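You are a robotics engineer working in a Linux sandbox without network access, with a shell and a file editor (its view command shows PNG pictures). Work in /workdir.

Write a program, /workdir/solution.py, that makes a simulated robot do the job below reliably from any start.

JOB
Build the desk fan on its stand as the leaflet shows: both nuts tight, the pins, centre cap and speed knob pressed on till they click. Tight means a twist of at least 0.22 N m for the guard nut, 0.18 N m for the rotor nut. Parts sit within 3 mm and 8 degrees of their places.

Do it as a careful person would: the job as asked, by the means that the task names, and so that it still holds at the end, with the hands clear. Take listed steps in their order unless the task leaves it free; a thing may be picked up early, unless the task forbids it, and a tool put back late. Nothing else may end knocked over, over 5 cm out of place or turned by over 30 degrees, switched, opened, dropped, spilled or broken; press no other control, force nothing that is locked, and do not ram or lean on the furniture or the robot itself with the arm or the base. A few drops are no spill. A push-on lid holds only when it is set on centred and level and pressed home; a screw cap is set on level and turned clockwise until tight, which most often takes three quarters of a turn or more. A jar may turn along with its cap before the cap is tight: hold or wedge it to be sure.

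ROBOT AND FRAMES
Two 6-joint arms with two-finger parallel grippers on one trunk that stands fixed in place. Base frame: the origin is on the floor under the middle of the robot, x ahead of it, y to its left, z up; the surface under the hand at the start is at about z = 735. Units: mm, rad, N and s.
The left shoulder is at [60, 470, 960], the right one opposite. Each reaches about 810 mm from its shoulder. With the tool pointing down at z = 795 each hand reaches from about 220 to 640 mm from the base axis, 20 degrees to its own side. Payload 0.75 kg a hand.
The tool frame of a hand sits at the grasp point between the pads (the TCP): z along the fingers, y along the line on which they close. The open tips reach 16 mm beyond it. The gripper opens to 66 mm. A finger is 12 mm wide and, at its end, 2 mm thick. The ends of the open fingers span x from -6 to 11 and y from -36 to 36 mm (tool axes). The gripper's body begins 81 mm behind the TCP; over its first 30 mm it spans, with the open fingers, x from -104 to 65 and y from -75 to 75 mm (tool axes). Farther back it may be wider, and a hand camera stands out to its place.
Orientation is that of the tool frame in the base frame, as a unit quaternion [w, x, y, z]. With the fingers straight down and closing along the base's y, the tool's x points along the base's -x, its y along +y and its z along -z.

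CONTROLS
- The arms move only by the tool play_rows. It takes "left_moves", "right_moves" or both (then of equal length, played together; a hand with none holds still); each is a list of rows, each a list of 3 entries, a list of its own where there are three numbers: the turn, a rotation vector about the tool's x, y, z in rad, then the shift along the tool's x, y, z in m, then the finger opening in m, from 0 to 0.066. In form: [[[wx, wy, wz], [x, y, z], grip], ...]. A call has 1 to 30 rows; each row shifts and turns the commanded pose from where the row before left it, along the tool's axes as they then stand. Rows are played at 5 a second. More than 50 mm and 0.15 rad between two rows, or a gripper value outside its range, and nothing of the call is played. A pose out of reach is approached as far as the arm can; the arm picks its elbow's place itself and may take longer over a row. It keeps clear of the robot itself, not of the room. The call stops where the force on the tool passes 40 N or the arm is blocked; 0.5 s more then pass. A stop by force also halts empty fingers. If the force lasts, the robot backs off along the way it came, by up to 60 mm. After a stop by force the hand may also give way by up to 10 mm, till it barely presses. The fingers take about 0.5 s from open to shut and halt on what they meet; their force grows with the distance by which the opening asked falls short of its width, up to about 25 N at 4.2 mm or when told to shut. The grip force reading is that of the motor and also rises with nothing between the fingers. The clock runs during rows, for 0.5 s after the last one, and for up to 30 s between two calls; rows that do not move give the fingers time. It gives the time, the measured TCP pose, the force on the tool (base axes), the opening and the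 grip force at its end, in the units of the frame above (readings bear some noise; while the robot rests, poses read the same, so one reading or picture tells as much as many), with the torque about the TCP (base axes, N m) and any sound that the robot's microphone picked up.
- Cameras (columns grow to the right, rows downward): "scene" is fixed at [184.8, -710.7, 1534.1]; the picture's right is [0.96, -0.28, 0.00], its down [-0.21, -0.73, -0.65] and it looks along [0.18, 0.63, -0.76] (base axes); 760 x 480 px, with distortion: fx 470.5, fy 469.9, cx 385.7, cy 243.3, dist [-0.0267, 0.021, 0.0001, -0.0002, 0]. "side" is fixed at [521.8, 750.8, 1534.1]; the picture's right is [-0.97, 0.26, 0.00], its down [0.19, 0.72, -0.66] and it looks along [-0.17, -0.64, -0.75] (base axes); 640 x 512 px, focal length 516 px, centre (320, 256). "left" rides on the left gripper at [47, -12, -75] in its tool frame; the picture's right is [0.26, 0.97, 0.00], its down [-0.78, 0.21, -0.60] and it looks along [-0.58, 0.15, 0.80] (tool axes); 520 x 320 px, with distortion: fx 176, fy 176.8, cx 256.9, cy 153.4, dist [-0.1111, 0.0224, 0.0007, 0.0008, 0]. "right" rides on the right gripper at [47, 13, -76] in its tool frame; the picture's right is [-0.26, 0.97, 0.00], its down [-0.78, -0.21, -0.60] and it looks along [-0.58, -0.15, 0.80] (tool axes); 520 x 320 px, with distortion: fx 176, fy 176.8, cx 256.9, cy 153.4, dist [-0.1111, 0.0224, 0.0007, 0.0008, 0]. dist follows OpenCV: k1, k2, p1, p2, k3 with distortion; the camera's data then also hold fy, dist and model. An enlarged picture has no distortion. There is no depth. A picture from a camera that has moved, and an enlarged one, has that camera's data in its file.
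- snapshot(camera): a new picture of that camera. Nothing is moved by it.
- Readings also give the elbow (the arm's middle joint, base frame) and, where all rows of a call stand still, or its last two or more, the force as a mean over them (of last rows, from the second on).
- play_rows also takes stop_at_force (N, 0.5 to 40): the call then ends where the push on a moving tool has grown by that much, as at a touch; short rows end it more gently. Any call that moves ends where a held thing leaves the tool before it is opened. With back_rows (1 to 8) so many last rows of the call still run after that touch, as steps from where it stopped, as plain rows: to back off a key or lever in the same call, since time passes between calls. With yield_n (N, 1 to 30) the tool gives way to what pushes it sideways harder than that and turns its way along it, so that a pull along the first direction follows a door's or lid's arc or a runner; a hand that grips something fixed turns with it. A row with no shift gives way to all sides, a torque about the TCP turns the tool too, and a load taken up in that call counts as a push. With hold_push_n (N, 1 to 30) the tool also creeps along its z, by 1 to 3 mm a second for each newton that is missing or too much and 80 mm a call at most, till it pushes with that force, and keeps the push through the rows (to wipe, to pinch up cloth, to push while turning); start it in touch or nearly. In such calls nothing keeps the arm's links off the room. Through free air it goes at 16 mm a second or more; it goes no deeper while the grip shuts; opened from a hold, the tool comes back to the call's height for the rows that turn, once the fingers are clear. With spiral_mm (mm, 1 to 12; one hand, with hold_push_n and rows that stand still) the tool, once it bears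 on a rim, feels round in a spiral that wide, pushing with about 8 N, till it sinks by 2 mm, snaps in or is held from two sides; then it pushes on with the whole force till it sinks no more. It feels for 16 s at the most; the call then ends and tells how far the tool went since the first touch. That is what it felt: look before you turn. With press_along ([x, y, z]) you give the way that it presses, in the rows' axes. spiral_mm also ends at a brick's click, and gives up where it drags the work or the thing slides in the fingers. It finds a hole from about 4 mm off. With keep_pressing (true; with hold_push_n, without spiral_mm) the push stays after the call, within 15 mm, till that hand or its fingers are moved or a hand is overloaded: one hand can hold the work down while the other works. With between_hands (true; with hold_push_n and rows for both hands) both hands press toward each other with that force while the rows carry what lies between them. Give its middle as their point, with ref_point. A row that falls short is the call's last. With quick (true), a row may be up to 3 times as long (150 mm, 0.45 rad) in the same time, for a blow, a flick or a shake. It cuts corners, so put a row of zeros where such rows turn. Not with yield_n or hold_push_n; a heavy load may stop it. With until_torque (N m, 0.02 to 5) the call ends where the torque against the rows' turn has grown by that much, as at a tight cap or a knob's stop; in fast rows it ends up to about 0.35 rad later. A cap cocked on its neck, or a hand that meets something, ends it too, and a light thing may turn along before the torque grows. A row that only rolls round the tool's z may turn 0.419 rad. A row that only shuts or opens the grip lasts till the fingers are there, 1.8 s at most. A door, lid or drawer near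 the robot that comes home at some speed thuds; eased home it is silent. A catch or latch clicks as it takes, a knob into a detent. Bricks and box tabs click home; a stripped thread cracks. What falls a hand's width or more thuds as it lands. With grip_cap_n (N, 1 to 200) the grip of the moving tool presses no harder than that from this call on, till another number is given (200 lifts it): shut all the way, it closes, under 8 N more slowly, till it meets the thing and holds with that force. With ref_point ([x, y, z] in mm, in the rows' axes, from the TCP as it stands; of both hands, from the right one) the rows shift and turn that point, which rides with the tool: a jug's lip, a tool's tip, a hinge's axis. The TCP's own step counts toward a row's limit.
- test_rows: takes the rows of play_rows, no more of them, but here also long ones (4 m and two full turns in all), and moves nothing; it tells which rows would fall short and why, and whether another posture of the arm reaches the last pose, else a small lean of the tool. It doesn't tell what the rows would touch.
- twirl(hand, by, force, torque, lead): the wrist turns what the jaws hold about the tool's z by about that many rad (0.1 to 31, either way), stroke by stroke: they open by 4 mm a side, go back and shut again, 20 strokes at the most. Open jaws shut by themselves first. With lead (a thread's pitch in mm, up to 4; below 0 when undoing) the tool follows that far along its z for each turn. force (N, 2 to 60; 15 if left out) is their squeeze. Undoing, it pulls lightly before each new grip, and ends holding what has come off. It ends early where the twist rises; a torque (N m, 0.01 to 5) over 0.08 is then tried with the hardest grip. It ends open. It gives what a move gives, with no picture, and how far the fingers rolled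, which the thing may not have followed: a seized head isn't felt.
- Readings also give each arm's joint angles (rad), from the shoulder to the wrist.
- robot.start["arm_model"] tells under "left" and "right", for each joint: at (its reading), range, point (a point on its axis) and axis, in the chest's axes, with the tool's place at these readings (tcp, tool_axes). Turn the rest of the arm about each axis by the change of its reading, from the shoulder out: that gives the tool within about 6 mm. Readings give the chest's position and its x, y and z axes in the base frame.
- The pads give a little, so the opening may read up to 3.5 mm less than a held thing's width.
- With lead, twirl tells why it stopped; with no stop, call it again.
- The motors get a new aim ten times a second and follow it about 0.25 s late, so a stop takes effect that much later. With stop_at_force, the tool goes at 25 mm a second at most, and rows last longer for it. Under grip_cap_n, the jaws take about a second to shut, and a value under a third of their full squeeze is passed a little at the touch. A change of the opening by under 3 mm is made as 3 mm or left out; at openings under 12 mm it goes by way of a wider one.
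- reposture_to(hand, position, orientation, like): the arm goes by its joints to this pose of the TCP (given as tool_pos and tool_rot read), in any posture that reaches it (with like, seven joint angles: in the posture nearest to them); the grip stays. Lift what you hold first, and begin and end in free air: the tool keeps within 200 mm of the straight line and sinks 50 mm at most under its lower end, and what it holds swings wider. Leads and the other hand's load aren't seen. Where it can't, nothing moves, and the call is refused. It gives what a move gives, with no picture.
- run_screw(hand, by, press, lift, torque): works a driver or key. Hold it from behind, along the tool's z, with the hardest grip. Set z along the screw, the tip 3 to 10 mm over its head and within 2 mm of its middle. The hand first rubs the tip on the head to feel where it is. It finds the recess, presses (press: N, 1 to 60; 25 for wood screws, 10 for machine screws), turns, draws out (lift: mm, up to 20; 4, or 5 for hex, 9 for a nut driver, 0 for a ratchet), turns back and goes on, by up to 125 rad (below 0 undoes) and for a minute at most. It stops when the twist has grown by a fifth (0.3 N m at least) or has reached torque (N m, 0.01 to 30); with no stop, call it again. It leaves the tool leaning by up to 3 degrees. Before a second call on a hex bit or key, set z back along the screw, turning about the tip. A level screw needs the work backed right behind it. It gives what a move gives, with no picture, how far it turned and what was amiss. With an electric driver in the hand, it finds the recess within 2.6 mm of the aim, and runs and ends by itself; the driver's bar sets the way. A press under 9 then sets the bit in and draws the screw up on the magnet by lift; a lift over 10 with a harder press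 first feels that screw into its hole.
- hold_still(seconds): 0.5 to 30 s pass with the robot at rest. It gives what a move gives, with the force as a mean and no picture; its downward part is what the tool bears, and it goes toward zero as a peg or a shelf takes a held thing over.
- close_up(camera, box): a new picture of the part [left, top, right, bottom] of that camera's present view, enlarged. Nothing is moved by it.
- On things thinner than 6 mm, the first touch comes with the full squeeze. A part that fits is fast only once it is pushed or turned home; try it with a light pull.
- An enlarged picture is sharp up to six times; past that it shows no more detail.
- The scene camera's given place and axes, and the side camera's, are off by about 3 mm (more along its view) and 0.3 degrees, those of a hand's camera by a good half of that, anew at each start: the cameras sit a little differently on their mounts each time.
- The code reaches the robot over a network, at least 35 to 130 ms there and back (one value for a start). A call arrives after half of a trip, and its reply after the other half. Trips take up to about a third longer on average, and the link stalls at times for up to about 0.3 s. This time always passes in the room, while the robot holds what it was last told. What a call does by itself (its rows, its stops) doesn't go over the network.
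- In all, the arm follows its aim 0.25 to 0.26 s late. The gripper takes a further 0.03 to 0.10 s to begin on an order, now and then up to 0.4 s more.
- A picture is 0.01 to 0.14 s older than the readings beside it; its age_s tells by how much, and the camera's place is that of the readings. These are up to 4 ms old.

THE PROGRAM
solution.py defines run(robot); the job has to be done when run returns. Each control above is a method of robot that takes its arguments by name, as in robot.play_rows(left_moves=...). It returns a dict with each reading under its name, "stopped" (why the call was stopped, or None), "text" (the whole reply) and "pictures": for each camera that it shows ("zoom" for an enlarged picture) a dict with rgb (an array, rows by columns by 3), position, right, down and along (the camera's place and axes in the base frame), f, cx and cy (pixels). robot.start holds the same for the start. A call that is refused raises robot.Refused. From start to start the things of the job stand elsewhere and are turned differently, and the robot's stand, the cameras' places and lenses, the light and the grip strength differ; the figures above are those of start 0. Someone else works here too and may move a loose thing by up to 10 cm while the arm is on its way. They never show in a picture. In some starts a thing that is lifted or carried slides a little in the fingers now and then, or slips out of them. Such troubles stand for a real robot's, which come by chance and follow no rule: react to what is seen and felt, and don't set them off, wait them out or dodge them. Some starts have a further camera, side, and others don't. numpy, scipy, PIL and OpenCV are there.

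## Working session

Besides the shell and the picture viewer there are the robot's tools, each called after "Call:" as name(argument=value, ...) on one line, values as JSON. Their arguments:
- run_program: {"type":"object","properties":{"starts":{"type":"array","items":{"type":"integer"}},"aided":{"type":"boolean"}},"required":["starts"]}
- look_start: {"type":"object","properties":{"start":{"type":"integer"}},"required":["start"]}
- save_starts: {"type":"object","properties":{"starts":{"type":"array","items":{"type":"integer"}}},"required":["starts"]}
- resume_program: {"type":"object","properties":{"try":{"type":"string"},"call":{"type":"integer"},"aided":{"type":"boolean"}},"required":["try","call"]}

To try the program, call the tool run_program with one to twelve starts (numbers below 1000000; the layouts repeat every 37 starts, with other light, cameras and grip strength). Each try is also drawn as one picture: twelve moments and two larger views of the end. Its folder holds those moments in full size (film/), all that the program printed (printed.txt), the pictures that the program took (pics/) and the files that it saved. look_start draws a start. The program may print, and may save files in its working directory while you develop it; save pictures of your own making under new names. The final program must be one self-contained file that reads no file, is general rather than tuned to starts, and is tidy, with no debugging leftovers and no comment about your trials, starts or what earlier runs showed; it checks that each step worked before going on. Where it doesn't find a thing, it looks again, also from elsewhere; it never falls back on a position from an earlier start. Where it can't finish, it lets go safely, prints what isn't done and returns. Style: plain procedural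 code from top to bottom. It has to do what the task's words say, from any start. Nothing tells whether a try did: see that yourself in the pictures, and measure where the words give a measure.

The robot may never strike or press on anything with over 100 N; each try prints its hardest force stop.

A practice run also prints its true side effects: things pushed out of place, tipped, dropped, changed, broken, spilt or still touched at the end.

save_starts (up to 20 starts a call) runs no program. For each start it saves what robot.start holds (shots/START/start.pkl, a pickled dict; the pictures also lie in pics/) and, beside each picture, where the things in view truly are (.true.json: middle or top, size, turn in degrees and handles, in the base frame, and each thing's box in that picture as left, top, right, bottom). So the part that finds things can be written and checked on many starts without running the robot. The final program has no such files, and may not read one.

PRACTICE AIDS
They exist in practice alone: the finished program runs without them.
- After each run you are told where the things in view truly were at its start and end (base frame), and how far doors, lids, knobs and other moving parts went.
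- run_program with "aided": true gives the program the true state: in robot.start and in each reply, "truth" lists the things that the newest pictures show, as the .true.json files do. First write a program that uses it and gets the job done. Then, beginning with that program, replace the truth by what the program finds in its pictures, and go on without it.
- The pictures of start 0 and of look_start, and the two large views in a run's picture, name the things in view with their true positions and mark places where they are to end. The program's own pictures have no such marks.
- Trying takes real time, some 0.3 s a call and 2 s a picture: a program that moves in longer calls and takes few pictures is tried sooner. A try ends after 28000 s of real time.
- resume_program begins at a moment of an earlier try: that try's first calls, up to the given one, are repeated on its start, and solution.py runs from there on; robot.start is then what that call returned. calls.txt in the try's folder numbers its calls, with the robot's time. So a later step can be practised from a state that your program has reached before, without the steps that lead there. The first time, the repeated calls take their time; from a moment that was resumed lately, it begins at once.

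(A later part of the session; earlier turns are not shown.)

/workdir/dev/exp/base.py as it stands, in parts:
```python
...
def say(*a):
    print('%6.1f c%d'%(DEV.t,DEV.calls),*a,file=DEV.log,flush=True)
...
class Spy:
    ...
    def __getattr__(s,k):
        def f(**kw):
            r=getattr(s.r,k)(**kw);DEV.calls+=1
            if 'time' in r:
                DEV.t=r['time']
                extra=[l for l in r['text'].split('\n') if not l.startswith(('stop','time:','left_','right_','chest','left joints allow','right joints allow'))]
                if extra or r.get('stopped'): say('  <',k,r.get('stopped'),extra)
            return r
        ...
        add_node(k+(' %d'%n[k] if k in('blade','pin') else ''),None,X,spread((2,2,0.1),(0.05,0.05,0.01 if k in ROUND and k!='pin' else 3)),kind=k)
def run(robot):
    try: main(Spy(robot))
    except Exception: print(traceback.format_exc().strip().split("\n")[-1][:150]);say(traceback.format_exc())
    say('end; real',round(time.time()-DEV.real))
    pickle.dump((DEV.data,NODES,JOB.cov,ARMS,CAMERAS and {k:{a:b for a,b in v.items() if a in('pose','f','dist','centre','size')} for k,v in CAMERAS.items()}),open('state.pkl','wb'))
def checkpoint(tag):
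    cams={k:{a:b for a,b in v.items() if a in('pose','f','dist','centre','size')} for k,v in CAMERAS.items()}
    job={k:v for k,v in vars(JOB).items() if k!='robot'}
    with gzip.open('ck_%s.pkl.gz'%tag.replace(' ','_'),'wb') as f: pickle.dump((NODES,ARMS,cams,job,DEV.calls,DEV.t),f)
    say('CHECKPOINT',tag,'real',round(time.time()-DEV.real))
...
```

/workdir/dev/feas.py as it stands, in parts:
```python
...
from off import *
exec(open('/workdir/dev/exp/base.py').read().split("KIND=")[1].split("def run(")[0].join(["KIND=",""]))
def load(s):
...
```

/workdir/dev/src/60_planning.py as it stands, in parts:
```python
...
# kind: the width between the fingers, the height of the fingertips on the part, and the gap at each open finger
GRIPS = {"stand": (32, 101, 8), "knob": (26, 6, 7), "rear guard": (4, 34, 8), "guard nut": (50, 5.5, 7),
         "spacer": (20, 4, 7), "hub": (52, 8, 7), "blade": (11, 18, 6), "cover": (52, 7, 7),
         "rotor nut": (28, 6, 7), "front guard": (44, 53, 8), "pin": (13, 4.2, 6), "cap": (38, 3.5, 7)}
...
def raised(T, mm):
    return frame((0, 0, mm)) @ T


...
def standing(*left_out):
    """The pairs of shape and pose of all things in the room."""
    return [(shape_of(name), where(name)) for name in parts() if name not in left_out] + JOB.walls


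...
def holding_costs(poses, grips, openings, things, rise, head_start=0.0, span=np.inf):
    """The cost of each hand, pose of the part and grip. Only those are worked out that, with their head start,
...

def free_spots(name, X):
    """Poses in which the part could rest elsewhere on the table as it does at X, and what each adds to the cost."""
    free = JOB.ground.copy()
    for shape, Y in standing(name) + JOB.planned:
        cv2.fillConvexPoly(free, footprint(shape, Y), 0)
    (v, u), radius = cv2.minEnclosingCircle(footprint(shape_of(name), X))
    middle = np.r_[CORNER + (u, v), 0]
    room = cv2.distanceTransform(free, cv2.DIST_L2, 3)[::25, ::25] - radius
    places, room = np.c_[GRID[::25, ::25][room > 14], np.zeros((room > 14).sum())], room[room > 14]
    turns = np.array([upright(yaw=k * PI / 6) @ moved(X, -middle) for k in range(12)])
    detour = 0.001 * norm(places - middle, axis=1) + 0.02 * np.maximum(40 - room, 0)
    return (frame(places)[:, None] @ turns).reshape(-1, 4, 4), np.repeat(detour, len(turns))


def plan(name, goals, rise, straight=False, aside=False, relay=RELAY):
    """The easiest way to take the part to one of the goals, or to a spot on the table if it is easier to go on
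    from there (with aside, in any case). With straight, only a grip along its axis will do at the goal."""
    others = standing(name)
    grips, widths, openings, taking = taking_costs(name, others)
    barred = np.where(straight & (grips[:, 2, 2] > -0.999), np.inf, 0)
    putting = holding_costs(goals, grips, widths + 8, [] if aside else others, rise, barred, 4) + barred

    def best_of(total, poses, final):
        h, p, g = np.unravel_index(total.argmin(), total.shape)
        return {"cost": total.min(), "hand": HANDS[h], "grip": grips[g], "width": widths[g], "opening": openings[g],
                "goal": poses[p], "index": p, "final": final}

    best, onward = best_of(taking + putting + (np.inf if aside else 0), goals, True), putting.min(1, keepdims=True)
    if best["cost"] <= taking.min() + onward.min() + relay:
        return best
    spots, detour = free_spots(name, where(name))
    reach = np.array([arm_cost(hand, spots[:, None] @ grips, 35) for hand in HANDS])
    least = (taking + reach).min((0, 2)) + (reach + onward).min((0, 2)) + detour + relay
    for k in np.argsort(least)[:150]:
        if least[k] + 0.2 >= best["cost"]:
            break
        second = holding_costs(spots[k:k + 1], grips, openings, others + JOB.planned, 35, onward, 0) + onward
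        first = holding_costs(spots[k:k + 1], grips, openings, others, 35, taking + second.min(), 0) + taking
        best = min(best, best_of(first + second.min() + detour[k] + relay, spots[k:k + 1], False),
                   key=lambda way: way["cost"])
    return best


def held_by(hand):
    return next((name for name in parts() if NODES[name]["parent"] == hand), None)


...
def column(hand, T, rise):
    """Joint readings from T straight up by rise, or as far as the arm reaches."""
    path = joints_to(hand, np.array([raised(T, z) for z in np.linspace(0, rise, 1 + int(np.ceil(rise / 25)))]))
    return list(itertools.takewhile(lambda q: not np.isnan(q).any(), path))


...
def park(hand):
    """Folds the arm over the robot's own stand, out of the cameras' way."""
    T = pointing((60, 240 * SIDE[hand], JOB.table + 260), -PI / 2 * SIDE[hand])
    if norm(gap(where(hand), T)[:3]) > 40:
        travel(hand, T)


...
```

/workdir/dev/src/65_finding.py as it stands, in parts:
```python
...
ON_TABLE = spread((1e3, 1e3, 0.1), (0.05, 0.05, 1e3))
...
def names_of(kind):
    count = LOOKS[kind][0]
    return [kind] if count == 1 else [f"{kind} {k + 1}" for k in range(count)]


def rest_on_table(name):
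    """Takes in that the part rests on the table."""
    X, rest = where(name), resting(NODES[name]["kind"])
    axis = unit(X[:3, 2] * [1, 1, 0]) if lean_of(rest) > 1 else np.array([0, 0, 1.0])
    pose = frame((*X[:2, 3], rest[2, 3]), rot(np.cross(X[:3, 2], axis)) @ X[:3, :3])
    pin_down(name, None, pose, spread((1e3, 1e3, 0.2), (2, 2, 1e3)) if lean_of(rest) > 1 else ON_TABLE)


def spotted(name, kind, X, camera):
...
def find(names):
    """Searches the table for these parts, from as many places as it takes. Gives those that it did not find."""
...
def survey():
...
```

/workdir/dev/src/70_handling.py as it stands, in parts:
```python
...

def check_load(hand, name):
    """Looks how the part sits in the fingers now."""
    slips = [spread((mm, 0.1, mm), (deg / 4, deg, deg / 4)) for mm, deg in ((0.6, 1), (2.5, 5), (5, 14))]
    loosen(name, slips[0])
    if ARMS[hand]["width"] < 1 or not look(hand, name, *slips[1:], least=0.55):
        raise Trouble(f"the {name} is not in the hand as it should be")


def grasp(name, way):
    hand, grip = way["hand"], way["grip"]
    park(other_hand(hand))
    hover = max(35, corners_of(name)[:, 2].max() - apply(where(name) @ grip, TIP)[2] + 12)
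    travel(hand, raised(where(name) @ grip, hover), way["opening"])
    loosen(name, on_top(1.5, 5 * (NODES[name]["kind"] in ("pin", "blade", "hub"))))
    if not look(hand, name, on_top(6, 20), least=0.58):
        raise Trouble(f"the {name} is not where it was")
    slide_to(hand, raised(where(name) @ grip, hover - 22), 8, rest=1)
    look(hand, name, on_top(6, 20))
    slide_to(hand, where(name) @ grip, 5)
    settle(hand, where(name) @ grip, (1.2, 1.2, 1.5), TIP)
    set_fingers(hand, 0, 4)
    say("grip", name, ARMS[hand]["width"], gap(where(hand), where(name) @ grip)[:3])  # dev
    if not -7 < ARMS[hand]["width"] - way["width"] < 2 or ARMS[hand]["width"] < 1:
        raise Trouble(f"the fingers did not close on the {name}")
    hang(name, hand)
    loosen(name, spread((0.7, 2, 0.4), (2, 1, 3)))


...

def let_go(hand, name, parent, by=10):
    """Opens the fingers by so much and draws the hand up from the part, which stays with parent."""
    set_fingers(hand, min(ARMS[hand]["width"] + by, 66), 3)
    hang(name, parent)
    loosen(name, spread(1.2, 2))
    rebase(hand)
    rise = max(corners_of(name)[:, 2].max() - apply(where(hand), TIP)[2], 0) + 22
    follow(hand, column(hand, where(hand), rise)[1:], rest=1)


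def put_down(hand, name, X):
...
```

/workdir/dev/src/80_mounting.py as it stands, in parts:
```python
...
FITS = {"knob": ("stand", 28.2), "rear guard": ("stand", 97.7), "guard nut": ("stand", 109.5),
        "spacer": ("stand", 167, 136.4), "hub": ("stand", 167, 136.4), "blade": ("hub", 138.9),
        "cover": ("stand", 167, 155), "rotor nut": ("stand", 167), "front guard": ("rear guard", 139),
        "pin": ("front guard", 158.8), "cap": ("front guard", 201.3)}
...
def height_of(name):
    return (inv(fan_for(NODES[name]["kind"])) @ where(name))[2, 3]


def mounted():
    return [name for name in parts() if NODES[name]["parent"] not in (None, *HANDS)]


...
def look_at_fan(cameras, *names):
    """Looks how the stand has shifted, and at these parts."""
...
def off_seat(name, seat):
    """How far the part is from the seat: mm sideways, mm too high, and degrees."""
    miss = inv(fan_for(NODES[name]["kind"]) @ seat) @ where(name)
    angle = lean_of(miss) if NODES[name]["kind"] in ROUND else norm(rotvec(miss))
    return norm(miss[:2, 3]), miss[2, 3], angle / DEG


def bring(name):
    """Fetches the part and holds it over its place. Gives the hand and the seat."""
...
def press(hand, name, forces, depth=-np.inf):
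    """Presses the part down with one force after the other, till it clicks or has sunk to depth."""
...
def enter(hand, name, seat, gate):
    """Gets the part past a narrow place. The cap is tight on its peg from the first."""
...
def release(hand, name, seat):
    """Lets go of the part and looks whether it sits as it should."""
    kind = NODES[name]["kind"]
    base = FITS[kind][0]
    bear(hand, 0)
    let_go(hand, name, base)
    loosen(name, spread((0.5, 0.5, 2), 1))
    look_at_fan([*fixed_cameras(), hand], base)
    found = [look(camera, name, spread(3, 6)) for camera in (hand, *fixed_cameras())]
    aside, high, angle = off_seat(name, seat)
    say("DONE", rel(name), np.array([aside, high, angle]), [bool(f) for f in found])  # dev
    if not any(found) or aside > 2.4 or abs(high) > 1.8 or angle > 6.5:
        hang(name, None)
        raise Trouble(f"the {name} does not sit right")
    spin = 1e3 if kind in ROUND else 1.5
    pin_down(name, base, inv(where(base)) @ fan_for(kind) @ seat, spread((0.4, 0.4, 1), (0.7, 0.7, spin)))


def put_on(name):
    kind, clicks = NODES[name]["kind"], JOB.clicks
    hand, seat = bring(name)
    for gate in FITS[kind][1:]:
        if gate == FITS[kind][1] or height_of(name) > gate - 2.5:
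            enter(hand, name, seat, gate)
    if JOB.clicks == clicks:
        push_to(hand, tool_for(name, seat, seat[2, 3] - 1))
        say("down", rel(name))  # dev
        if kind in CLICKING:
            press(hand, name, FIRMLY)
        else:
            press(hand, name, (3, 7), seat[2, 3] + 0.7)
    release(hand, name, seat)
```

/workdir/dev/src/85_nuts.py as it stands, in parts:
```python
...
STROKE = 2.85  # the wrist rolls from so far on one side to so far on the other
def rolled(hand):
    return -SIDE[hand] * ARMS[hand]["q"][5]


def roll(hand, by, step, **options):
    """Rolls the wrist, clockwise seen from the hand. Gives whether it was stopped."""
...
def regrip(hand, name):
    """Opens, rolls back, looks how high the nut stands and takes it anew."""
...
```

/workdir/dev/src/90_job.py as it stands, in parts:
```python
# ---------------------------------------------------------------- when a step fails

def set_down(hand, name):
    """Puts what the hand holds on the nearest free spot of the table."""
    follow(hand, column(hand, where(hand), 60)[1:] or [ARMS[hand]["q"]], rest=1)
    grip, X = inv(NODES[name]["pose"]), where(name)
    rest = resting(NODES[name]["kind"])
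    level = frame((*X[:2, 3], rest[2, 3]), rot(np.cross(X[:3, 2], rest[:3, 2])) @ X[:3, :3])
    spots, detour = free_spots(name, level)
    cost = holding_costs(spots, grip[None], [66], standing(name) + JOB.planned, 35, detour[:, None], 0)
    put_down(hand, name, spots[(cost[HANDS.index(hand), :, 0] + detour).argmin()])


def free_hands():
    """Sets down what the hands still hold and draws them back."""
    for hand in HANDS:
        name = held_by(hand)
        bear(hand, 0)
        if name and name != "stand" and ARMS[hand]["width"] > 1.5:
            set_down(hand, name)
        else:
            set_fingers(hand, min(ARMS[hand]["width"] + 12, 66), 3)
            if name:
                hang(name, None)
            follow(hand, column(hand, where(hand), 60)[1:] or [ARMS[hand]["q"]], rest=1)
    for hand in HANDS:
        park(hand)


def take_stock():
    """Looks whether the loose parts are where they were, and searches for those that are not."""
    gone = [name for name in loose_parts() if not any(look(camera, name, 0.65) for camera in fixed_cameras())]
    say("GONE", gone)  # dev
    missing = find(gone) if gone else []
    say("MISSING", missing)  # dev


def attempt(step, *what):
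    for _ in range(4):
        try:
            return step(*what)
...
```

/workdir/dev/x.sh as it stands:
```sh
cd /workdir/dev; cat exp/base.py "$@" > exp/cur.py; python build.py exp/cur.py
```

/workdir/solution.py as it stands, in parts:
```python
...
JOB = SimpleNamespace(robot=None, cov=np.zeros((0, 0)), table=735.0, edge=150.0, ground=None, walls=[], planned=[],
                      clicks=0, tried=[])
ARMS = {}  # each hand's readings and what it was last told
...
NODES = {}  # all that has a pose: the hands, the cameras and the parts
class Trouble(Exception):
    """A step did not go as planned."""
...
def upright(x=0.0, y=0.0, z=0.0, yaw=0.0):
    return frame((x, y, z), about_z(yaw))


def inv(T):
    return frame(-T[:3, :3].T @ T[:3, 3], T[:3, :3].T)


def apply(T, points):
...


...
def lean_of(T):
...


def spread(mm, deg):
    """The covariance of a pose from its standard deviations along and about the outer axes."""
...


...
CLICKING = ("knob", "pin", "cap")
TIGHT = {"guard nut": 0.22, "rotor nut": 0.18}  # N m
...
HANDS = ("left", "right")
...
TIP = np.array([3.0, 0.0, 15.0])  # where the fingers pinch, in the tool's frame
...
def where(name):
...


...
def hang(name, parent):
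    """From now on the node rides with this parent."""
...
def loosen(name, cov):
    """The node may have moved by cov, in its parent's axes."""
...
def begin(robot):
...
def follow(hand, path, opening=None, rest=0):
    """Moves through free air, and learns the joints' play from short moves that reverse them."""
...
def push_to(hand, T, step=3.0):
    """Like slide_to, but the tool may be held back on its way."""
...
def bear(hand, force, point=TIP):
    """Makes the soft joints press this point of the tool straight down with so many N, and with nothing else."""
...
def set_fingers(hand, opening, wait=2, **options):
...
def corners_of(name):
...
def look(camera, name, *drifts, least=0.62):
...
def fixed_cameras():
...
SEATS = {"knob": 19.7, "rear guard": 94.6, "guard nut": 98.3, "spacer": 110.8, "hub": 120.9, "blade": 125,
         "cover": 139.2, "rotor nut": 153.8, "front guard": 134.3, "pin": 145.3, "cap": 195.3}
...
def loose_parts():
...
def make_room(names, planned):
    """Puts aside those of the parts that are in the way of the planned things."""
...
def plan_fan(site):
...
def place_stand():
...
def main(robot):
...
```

```bash
cd /workdir; W=330 dev/G 9 "PLAN" 90 | sed 's/^ *[0-9.]* c[0-9]* //' | grep -v "torque grew" | sed 's/guard nut rel//; s/stand rel//'
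```

```text
PLAN guard nut left cost 0.02 True [369.  47. 833.] tilt [0. 0.]
grip guard nut 48.8 [-0.52  0.85  0.34]
lined up True  [ -0.04  -0.32 111.73] [  0.2   0.3 -29.8]
pushed  [  0.06   0.25 106.24] [  0.1   0.  -29.8]
load  [ -0.13   0.09 106.48] [  0.2   0.1 -30.1] [0.16 8.18 0.17]
stroke 0 2.75 False -0.07 -1.1
NUT  [ -0.11  -0.09 106.14] [ -0.    0.3 172.3]  [370.05  46.03 735.01] [ 0.  -0.1  0.2]
regrip [ 0.35 -0.44  0.68] 46.5
stroke 1 5.7 False -0.06 -1.8
NUT  [ -0.14   0.02 104.81] [   0.    -0.2 -154.2]  [369.93  45.96 735.01] [ 0.  -0.1  0.3]
regrip [0.36 0.57 1.11] 46.0
stroke 2 5.69 False -0.01 -2.1
NUT  [ -0.09  -0.02 103.55] [  -0.    -0.3 -120.6]  [370.31  45.89 735.01] [ 0.  -0.   0.2]
regrip [ 0.69  0.48 -0.56] 47.6
twist 14 0.08:0.12/-5.9 0.18:0.12/-5.9 0.28:0.05/-6.1 0.38:0.09/-6.1 0.48:0.03/-6.3 0.58:0.08/-6.5 0.69:0.04/-6.5 0.78:0.05/-6.6
NUT  [ -0.16  -0.01 103.43] [  -0.4   -0.2 -165.9]  [370.42  45.97 735.02] [ 0.  -0.   0.1]
regrip [0.13 0.   0.22] 45.1
stroke 3 5.68 False -0.06 -1.6
NUT  [ -0.16   0.09 102.06] [  -0.    -0.  -131.6]  [369.38  47.67 735.01] [ 0.  -0.1 -0.6]
regrip [ 0.59  1.16 -0.07] 46.8
stroke 4 5.68 False -0.0 -1.9
NUT  [ -0.14  -0.03 100.9 ] [ -0.   -0.2 -97. ]  [367.91  49.78 735.02] [ 0.  -0.1 -1.3]
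regrip [ 0.16  0.66 -0.07] 47.5
stroke 5 5.68 False -0.12 -2.8
NUT  [-0.03  0.12 99.54] [  0.   -0.2 -62.6]  [365.57  52.44 735.02] [ 0.  -0.1 -3.3]
regrip [ 1.56 -1.22  0.12] 46.8
stroke 6 5.68 False -0.07 -3.1
NUT  [-0.01  0.24 98.34] [  0.   -0.2 -28.9]  [362.92  55.96 735.01] [ 0.  -0.1 -4.5]
regrip [ 0.06  0.81 -0.22] 47.3
stroke 7 0.86 True 0.11 -0.5
NUT  [ 0.    0.03 98.31] [ -0.2  -0.2 -78.1]  [363.32  56.31 735.02] [ 0.  -0.1 -4.6]
regrip [-0.09 -0.53  0.46] 46.6
twist 14 0.04:-0.00/-1.0 0.06:0.07/-2.4 0.10:0.12/-2.4 0.13:0.16/-2.4 0.16:0.30/-2.5 0.19:0.35/-2.6
NUT  [-0.05  0.27 98.16] [ -0.1  -0.1 -89.4]  [363.6   57.25 735.02] [ 0.  -0.1 -5. ]
regrip [0.03 0.83 0.31] 47.2
twist 14 0.03:-0.01/-0.8 0.06:0.02/-1.9 0.10:0.05/-2.8 0.14:0.01/-3.7 0.15:0.25/-4.0 0.18:0.40/-4.2
NUT  [-0.11  0.25 98.13] [ -0.1  -0.1 -99.9]  [363.65  57.48 735.02] [ 0.  -0.1 -5. ]
regrip [ 0.43 -0.25 -0.19] 47.4
twist 14 0.03:-0.08/-1.6 0.07:-0.11/-2.6 0.11:-0.05/-4.0 0.14:0.06/-4.6 0.16:0.25/-4.8 0.19:0.37/-4.9 0.21:0.51/-4.9 0.24:0.61/-5.0
NUT  [-0.04  0.13 98.21] [  -0.    -0.3 -114.8]  [363.23  58.22 735.02] [ 0.  -0.1 -5.2]
regrip [ 0.21  0.46 -0.15] 47.7
twist 14 0.03:-0.05/-1.3 0.07:0.01/-2.0 0.11:0.03/-3.1 0.15:0.02/-4.2 0.19:0.06/-4.8 0.19:0.30/-4.9 0.22:0.49/-5.1 0.23:0.69/-5.2 0.28:0.61/-5.2 0.32:0.60/-4.9 0.36:0.67/-5.0 0.40:0.66/-4.9 0.44:0.64/-5.0 0.48:0.63/-5.0 0.51:0.74/-5.1 0.56:0.71/-5.1 0.60:0.61/-5.0 0.63:0.69/-5.0 0.69:0.59/-5.1 0.72:0.63/-5.1
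NUT  [-0.03  0.3  98.18] [  -0.1   -0.1 -156.4]  [367.84  60.8  735.01] [  0.   -0.1 -28.3]
regrip [-0.11 -0.2   0.21] 45.8
twist 14 -0.01:-0.17/-0.8 -0.03:-0.31/-1.2 -0.05:-0.51/-1.4 -0.09:-0.55/-1.5 -0.15:-0.34/-1.5 -0.16:-0.27/-1.6 -0.18:-0.19/-1.9 -0.18:-0.15/-2.2 -0.18:-0.16/-2.5 -0.18:-0.15/-2.8 -0.18:-0.15/-3.0 -0.18:-0.20/-3.1 -0.17:-0.22/-2.4 -0.17:-0.28/-1.9 -0.17:-0.30/-1.3 -0.16:-0.29/-0.9 -0.17:-0.31/-0.6 -0.17:-0.22/0.2 -0.1
NUT  [ 12.05  38.99 105.81] [ -13.5  -21.1 -158.9]  [390.05  82.9  735.03] [  0.   -0.1 -50.4]
regrip [ 0.71 -0.24 -0.21] 11.6
Traceback (most recent call last):
<run_path>.Trouble: the fingers did not close on the guard nut

end; real 747
```

```bash
cd /workdir; d=$(dev/L 9); grep "photo" $d/log.txt | awk '{print $4,$5}' | paste -sd' '; n=$(grep "photo" $d/log.txt | awk '{print $4}' | head -6 | paste -sd' '); dev/V 9 3 500 $n
```

```text
111 scene 112 side 113 left 123 scene 124 side 125 left 135 scene 136 side 137 left 147 scene 148 side 149 left
```

View /workdir/view/a.png

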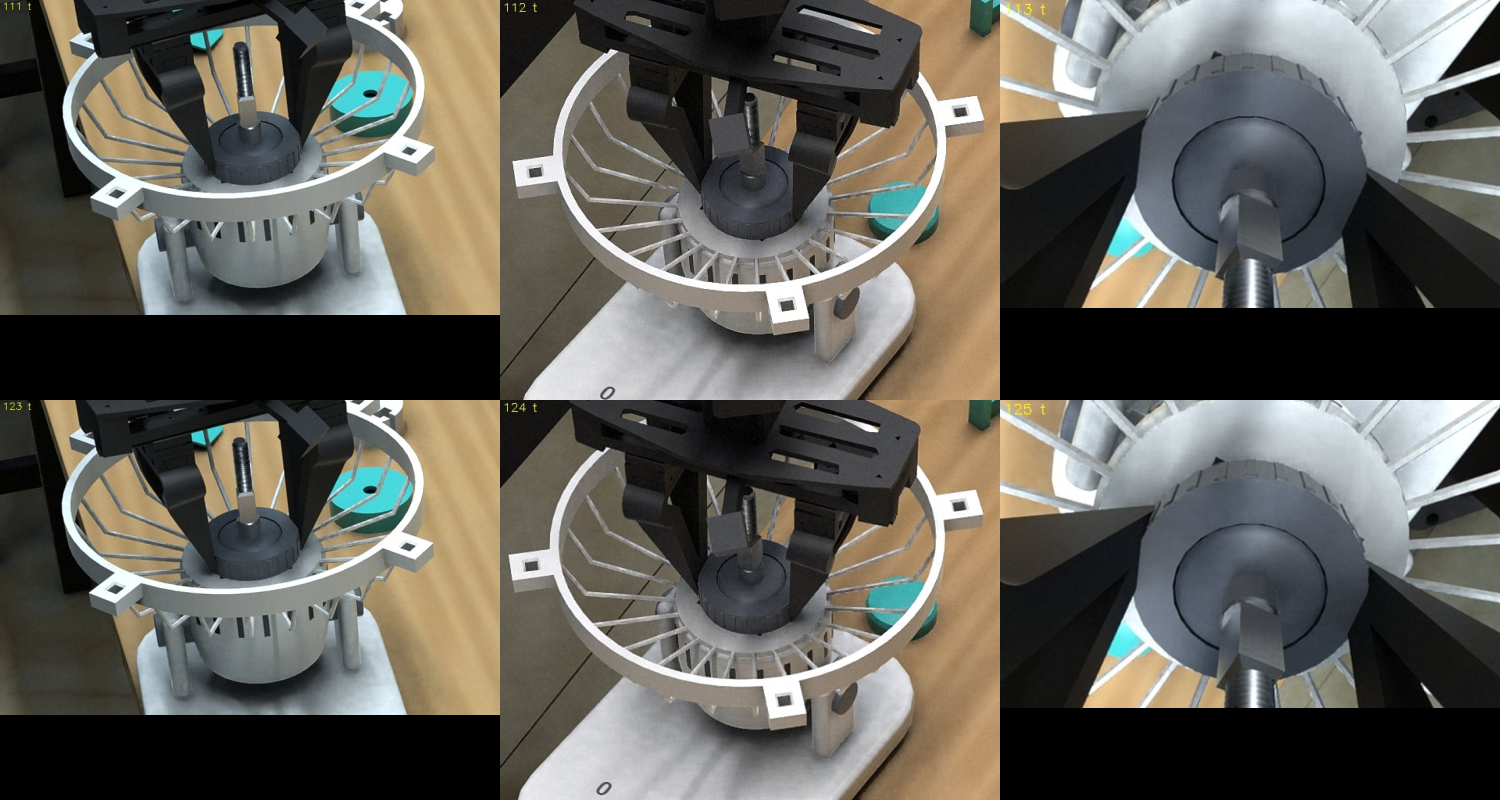

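```bash
cd /workdir
W=150 RUN=020 dev/G 0 "===== rotor nut" 44 | sed 's/^ *[0-9.]* c[0-9]* //' | grep -v regrip | sed 's/rotor nut rel//; s/stand rel.*//'
```

```text
===== rotor nut
PLAN rotor nut left cost 0.01 True [300.  -2. 888.] tilt [0. 0.]
grip rotor nut 26.8 [-1.22  0.34  0.53]
lined up True  [ -0.47   0.06 170.  ] [ -0.5  -0.  149.9]
pushed tip [300.7  -3.  907.7] w 26.8 F [  7.5 -10.9   6.1] pre [-1.2  0.8 -1.4]
 [ -0.8    0.53 166.36] [  0.3  -0.3 149.9]
stroke 0 2.89 False [-0.01, 0.07, 0.01]  [ -4.88   3.31 164.05] [  0.7   0.7 -15.9]
NUT  [ -0.48   0.15 161.43] [  0.5   0.5 -16.8] 
stroke 1 5.69 False [-0.18, 0.2, 0.09]  [  0.41  -0.23 160.54] [ 1.2  0.  17.1]
NUT  [ -0.36   0.04 160.18] [ 0.7  0.2 16.2] 
stroke 2 5.69 False [-0.03, 0.2, -0.02]  [  0.35   0.6  159.08] [ 1.1 -0.2 50. ]
NUT  [ -0.33   0.05 159.07] [ 0.7  0.  49.9] 
stroke 3 5.68 False [-0.35, 0.03, 0.07]  [  0.44  -0.35 158.05] [ 0.8 -0.3 84.3]
NUT  [ -0.29  -0.02 157.9 ] [ 0.5  0.1 84.1] 
stroke 4 5.68 False [0.02, 0.1, 0.06]  [  1.6   -1.04 157.13] [ -0.1  -0.  118.8]
NUT  [ -0.23  -0.07 156.84] [  0.   -0.1 118.3] 
stroke 5 5.69 False [-0.3, -0.27, 0.05]  [  1.53  -0.92 156.5 ] [ -0.3   0.2 152. ]
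NUT  [ -0.27   0.06 155.56] [  0.1  -0.2 151.7] 
stroke 6 5.69 False [-0.24, -0.37, 0.04]  [ -0.38  -1.13 154.71] [  -0.5   -0.6 -174.3]
NUT  [ -0.37  -0.01 154.57] [  -0.5    0.2 -173.9] 
  < play_rows stopped in row 21 (left hand): the torque grew by the amount asked; the commanded pose is now the measured one ['stops so fa
stroke 7 3.89 True [-0.13, -0.1, -0.23]  [  0.45  -1.53 153.69] [ -0.8  -1.2 -37. ]
  more -0.008 [-0.11, -0.2, 0.17]
  more 0.027 [-0.29, -0.24, 0.29]
NUT  [ -0.24  -0.16 153.83] [ -0.3  -0.5 -39.8] 
DONE  [ -0.18   0.13 153.83] [  0.7  -0.2 -38.5]
===== front guard
PLAN front guard right cost 0.06 True [301.  -1. 870.] tilt [0. 0.]
grip front guard 42.1 [-0.79 -0.19 -0.02]
lined up True front guard rel [ -0.61  -0.14 141.24] [ -0.3  -0.3 -92. ]
pushed tip [301.    0.3 925.8] w 42.1 F [0.1 0.4 1.5] pre [ -0.7  -1.  -12.1]
front guard rel [  0.41  -1.13 137.1 ] [ -0.1  -0.6 -92. ]
down tip [300.9   0.1 923.4] w 42.1 F [2.4 5.  5.9] pre [ -1.1  -1.2 -10.8]
front guard rel [  0.42  -0.75 134.67] [  0.1  -0.4 -92. ]
DONE front guard rel [  0.42  -0.49 134.3 ] [  0.    0.1 -92.1]
===== pin 1
PLAN pin 1 right cost 6.19 False [ 375. -315.  741.] tilt [0. 0.]
```

```bash
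cd /workdir/dev/src; python - <<'E'
def sub(f,a,b):
    s=open(f).read();assert s.count(a)==1,(f,a,s.count(a));open(f,'w').write(s.replace(a,b))
sub('60_planning.py','"guard nut": (50, 5.5, 7)','"guard nut": (50, 6, 7)')
sub('60_planning.py','''def free_spots(name, X):
    """Poses in which the part could rest elsewhere on the table as it does at X, and what each adds to the cost."""
    free = JOB.ground.copy()
''','''def free_spots(name):
    """Poses in which the part could rest on the table the way it last did, and what each adds to the cost."""
    X, free = NODES[name]["rest"], JOB.ground.copy()
''')
sub('60_planning.py','norm(places - middle, axis=1)','norm((places - where(name)[:3, 3])[:, :2], axis=1)')
sub('60_planning.py','free_spots(name, where(name))','free_spots(name)')
sub('65_finding.py','''if lean_of(rest) > 1 else ON_TABLE)
''','''if lean_of(rest) > 1 else ON_TABLE)
    NODES[name]["rest"] = where(name)
''')
sub('70_handling.py','''def check_load(hand, name):
    """Looks how the part sits in the fingers now."""
    slips = [spread((mm, 0.1, mm), (deg / 4, deg, deg / 4)) for mm, deg in ((0.6, 1), (2.5, 5), (5, 14))]
    loosen(name, slips[0])
    if ARMS[hand]["width"] < 1 or not look(hand, name, *slips[1:], least=0.55):
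        raise''','''def look_at_load(hand, name):
    """Looks how the part sits in the fingers now."""
    slips = [spread((mm, 0.1, mm), (deg / 4, deg, deg / 4)) for mm, deg in ((0.6, 1), (2.5, 5), (5, 14))]
    loosen(name, slips[0])
    return look(hand, name, *slips[1:], least=0.55)


def check_load(hand, name):
    if ARMS[hand]["width"] < 1 or not look_at_load(hand, name):
        raise''')
sub('70_handling.py','''    check_load(hand, name)
    for _ in range(4):''','''    look_at_load(hand, name)
    for _ in range(4):''')
sub('70_handling.py','''    hand, grip = way["hand"], way["grip"]
''','''    hand, grip = way["hand"], way["grip"]
''')
sub('70_handling.py','''def let_go(''','''def draw_up(hand, rise):
    follow(hand, column(hand, where(hand), rise)[1:] or [ARMS[hand]["q"]], rest=1)


def let_go(''')
sub('70_handling.py','''    rise = max(corners_of(name)[:, 2].max() - apply(where(hand), TIP)[2], 0) + 22
    follow(hand, column(hand, where(hand), rise)[1:], rest=1)
''','''    draw_up(hand, max(corners_of(name)[:, 2].max() - apply(where(hand), TIP)[2], 0) + 22)
''')
sub('80_mounting.py','''            press(hand, name, (3, 7), seat[2, 3] + 0.7)
    release(hand, name, seat)
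''','''            press(hand, name, (3, 7), seat[2, 3] + 0.7)
    if kind in CLICKING and JOB.clicks == clicks:
        raise Trouble(f"the {name} did not click")
    release(hand, name, seat)
''')
open('85_nuts.py','a').write('''def tighten(hand, name, force):
    """Turns the nut on in small steps, and presses on it so that the stand does not turn along. The twist that is
    asked allows for the wrist's friction; it counts only while the fingertips are clear of what is under the nut."""
    bear(hand, force, (0, 0, TIP[2]))
    for _ in range(20):
        roll(hand, 0.03, 0.015)
        say("twist", round(-ARMS[hand]["twist"], 2), round(height_of(name), 1))  # dev
        if -ARMS[hand]["twist"] > TIGHT[name] + 0.16:
            return height_of(name) + GRIPS[name][1] > SEATS[name]
    return False


def screw_on(name):
    seat, force = upright(z=SEATS[name]), 11
    if name in mounted():
        way = plan(name, where(name)[None], 20, True, relay=np.inf)
        hand = way["hand"]
        grasp(name, way)
    else:
        hand, seat = bring(name)
        enter(hand, name, seat, FITS[name][1])
    for _ in range(20):
        step, torque = (0.1, 0.1) if height_of(name) < SEATS[name] + 2.2 else (0.35, 0.2)
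        push_to(hand, raised(where(hand), -2.5))
        stopped = roll(hand, STROKE - rolled(hand), step, until_torque=torque)
        say("stroke", round(rolled(hand), 2), stopped)  # dev
        regrip(hand, name)
        if stopped and height_of(name) < SEATS[name] + 1.2:
            if tighten(hand, name, force):
                return release(hand, name, seat)
            force = min(force + 3, 20)
            regrip(hand, name)
    raise Trouble(f"the {name} does not get tight")


''')
open('90_job.py','w').write('''# ---------------------------------------------------------------- when a step fails

def is_fast(name):
    """Whether the part cannot be lifted off where it is."""
    if name in TIGHT:
        aside, high, _ = off_seat(name, upright(z=SEATS[name]))
        return aside < 6 and -6 < high < 7.5
    return name == "stand"


def set_down(hand, name):
    """Puts what the hand holds on the nearest free spot of the table."""
    spots, detour = free_spots(name)
    grip = inv(NODES[name]["pose"])
    cost = holding_costs(spots, grip[None], [66], standing(name) + JOB.planned, 35, detour[:, None], 3)
    cost = cost[HANDS.index(hand), :, 0] + detour
    if cost.min() == np.inf:
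        raise Trouble(f"no room to put the {name} down")
    put_down(hand, name, spots[cost.argmin()])


def free_hands():
    """Sets down what the hands still hold and draws them back."""
    for hand in HANDS:
        name = held_by(hand)
        bear(hand, 0)
        if name and not is_fast(name) and ARMS[hand]["width"] > 1:
            draw_up(hand, 40)
            set_down(hand, name)
        else:
            set_fingers(hand, min(ARMS[hand]["width"] + 12, 66), 3)
            if name:
                hang(name, "stand" if name in TIGHT and is_fast(name) else None)
            draw_up(hand, 60)
    for hand in HANDS:
        park(hand)


def take_stock():
    """Looks whether the stand and the loose parts are where they were, and searches for those that are not."""
    look_at_fan(fixed_cameras())
    gone = [name for name in loose_parts() if not any(look(camera, name, least=0.65) for camera in fixed_cameras())]
    say("GONE", gone)  # dev
    missing = find(gone) if gone else []
    say("MISSING", missing)  # dev


def attempt(step, name):
    """Does the step; after any trouble it clears the hands, looks around and begins the step anew."""
    last = None
    for _ in range(6):
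        try:
            if last:
                free_hands()
                take_stock()
            return step(name)
        except (Trouble, JOB.robot.Refused) as trouble:
            say("TROUBLE", trouble)  # dev
            last = trouble
            JOB.tried += [(hand, where(hand)) for hand in HANDS]
    raise Trouble(last)


# ---------------------------------------------------------------- the job

STEPS = [name for kind in ("stand", *SEATS) for name in names_of(kind)]  # the leaflet's order


def carry_out(name):
    if name == "stand":
        if JOB.ground is None:
            survey()
            checkpoint("survey")  # dev
        return place_stand()
    if name not in NODES and find([name]):
        raise Trouble(f"could not find the {name}")
    if name == "rear guard":
        plan_fan(where("stand"))
        make_room([other for other in loose_parts() if other != name], JOB.planned)
    (screw_on if name in TIGHT else put_on)(name)


def run(robot):
    begin(robot)
    for done, name in enumerate(STEPS):
        try:
            say("=====", name)  # dev
            attempt(carry_out, name)
            checkpoint(name)  # dev
        except Trouble as trouble:
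            print(f"Stopped because {trouble}. Not done: {', '.join(STEPS[done:])}.")
            break
    else:
        print("The fan is built.")
    try:
        free_hands()
    except (Trouble, robot.Refused) as trouble:
        print(f"The hands could not be drawn back: {trouble}.")
''')
E
cd ..; cat build.py; python - <<'E'
s=open('/workdir/dev/exp/base.py').read()
s=s.replace("def run(robot):\n    try: main(Spy(robot))","job_run=run\ndef main(robot): job_run(robot)\ndef run(robot):\n    try: main(Spy(robot))")
s=s.replace("if not l.startswith(('stop','time:'","if not l.startswith(('stop','time:'")
open('/workdir/dev/exp/base.py','w').write(s)
E
: > exp/none.py; ./x.sh exp/none.py; python -c "
import ast;ast.parse(open('/workdir/solution.py').read())"; python -m pyflakes /workdir/solution.py 2>&1 | head -3
```

```text
import sys,glob
parts=sorted(glob.glob('/workdir/dev/src/*.py'))
upto=sys.argv[2] if len(sys.argv)>2 else '99'
txt=''.join(open(f).read() for f in parts if f.split('/')[-1][:2]<=upto)
if len(sys.argv)>1 and sys.argv[1]!='-': txt+='\n'+open(sys.argv[1]).read()
open('/workdir/solution.py','w').write(txt.rstrip()+'\n')
compile(txt,'s','exec');print(len(txt.splitlines()),'lines')
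2101 lines
python3.13: No module named pyflakes
```

```bash
cd /workdir/dev/src; python - <<'E'
def sub(f,a,b):
    s=open(f).read();assert s.count(a)==1,(f,a,s.count(a));open(f,'w').write(s.replace(a,b))
sub('80_mounting.py','''    """Lets go of the part and looks whether it sits as it should."""''','''    """Lets go of the part and looks whether it sits as it should, unless a click or its twist has shown that."""''')
sub('80_mounting.py','''    if not any(found) or aside > 2.4 or abs(high) > 1.8 or angle > 6.5:
''','''    if kind not in (*CLICKING, *TIGHT) and (not any(found) or aside > 2.4 or abs(high) > 1.8 or angle > 6.5):
''')
E
cd ..; ./x.sh exp/none.py
```

```text
2101 lines
```

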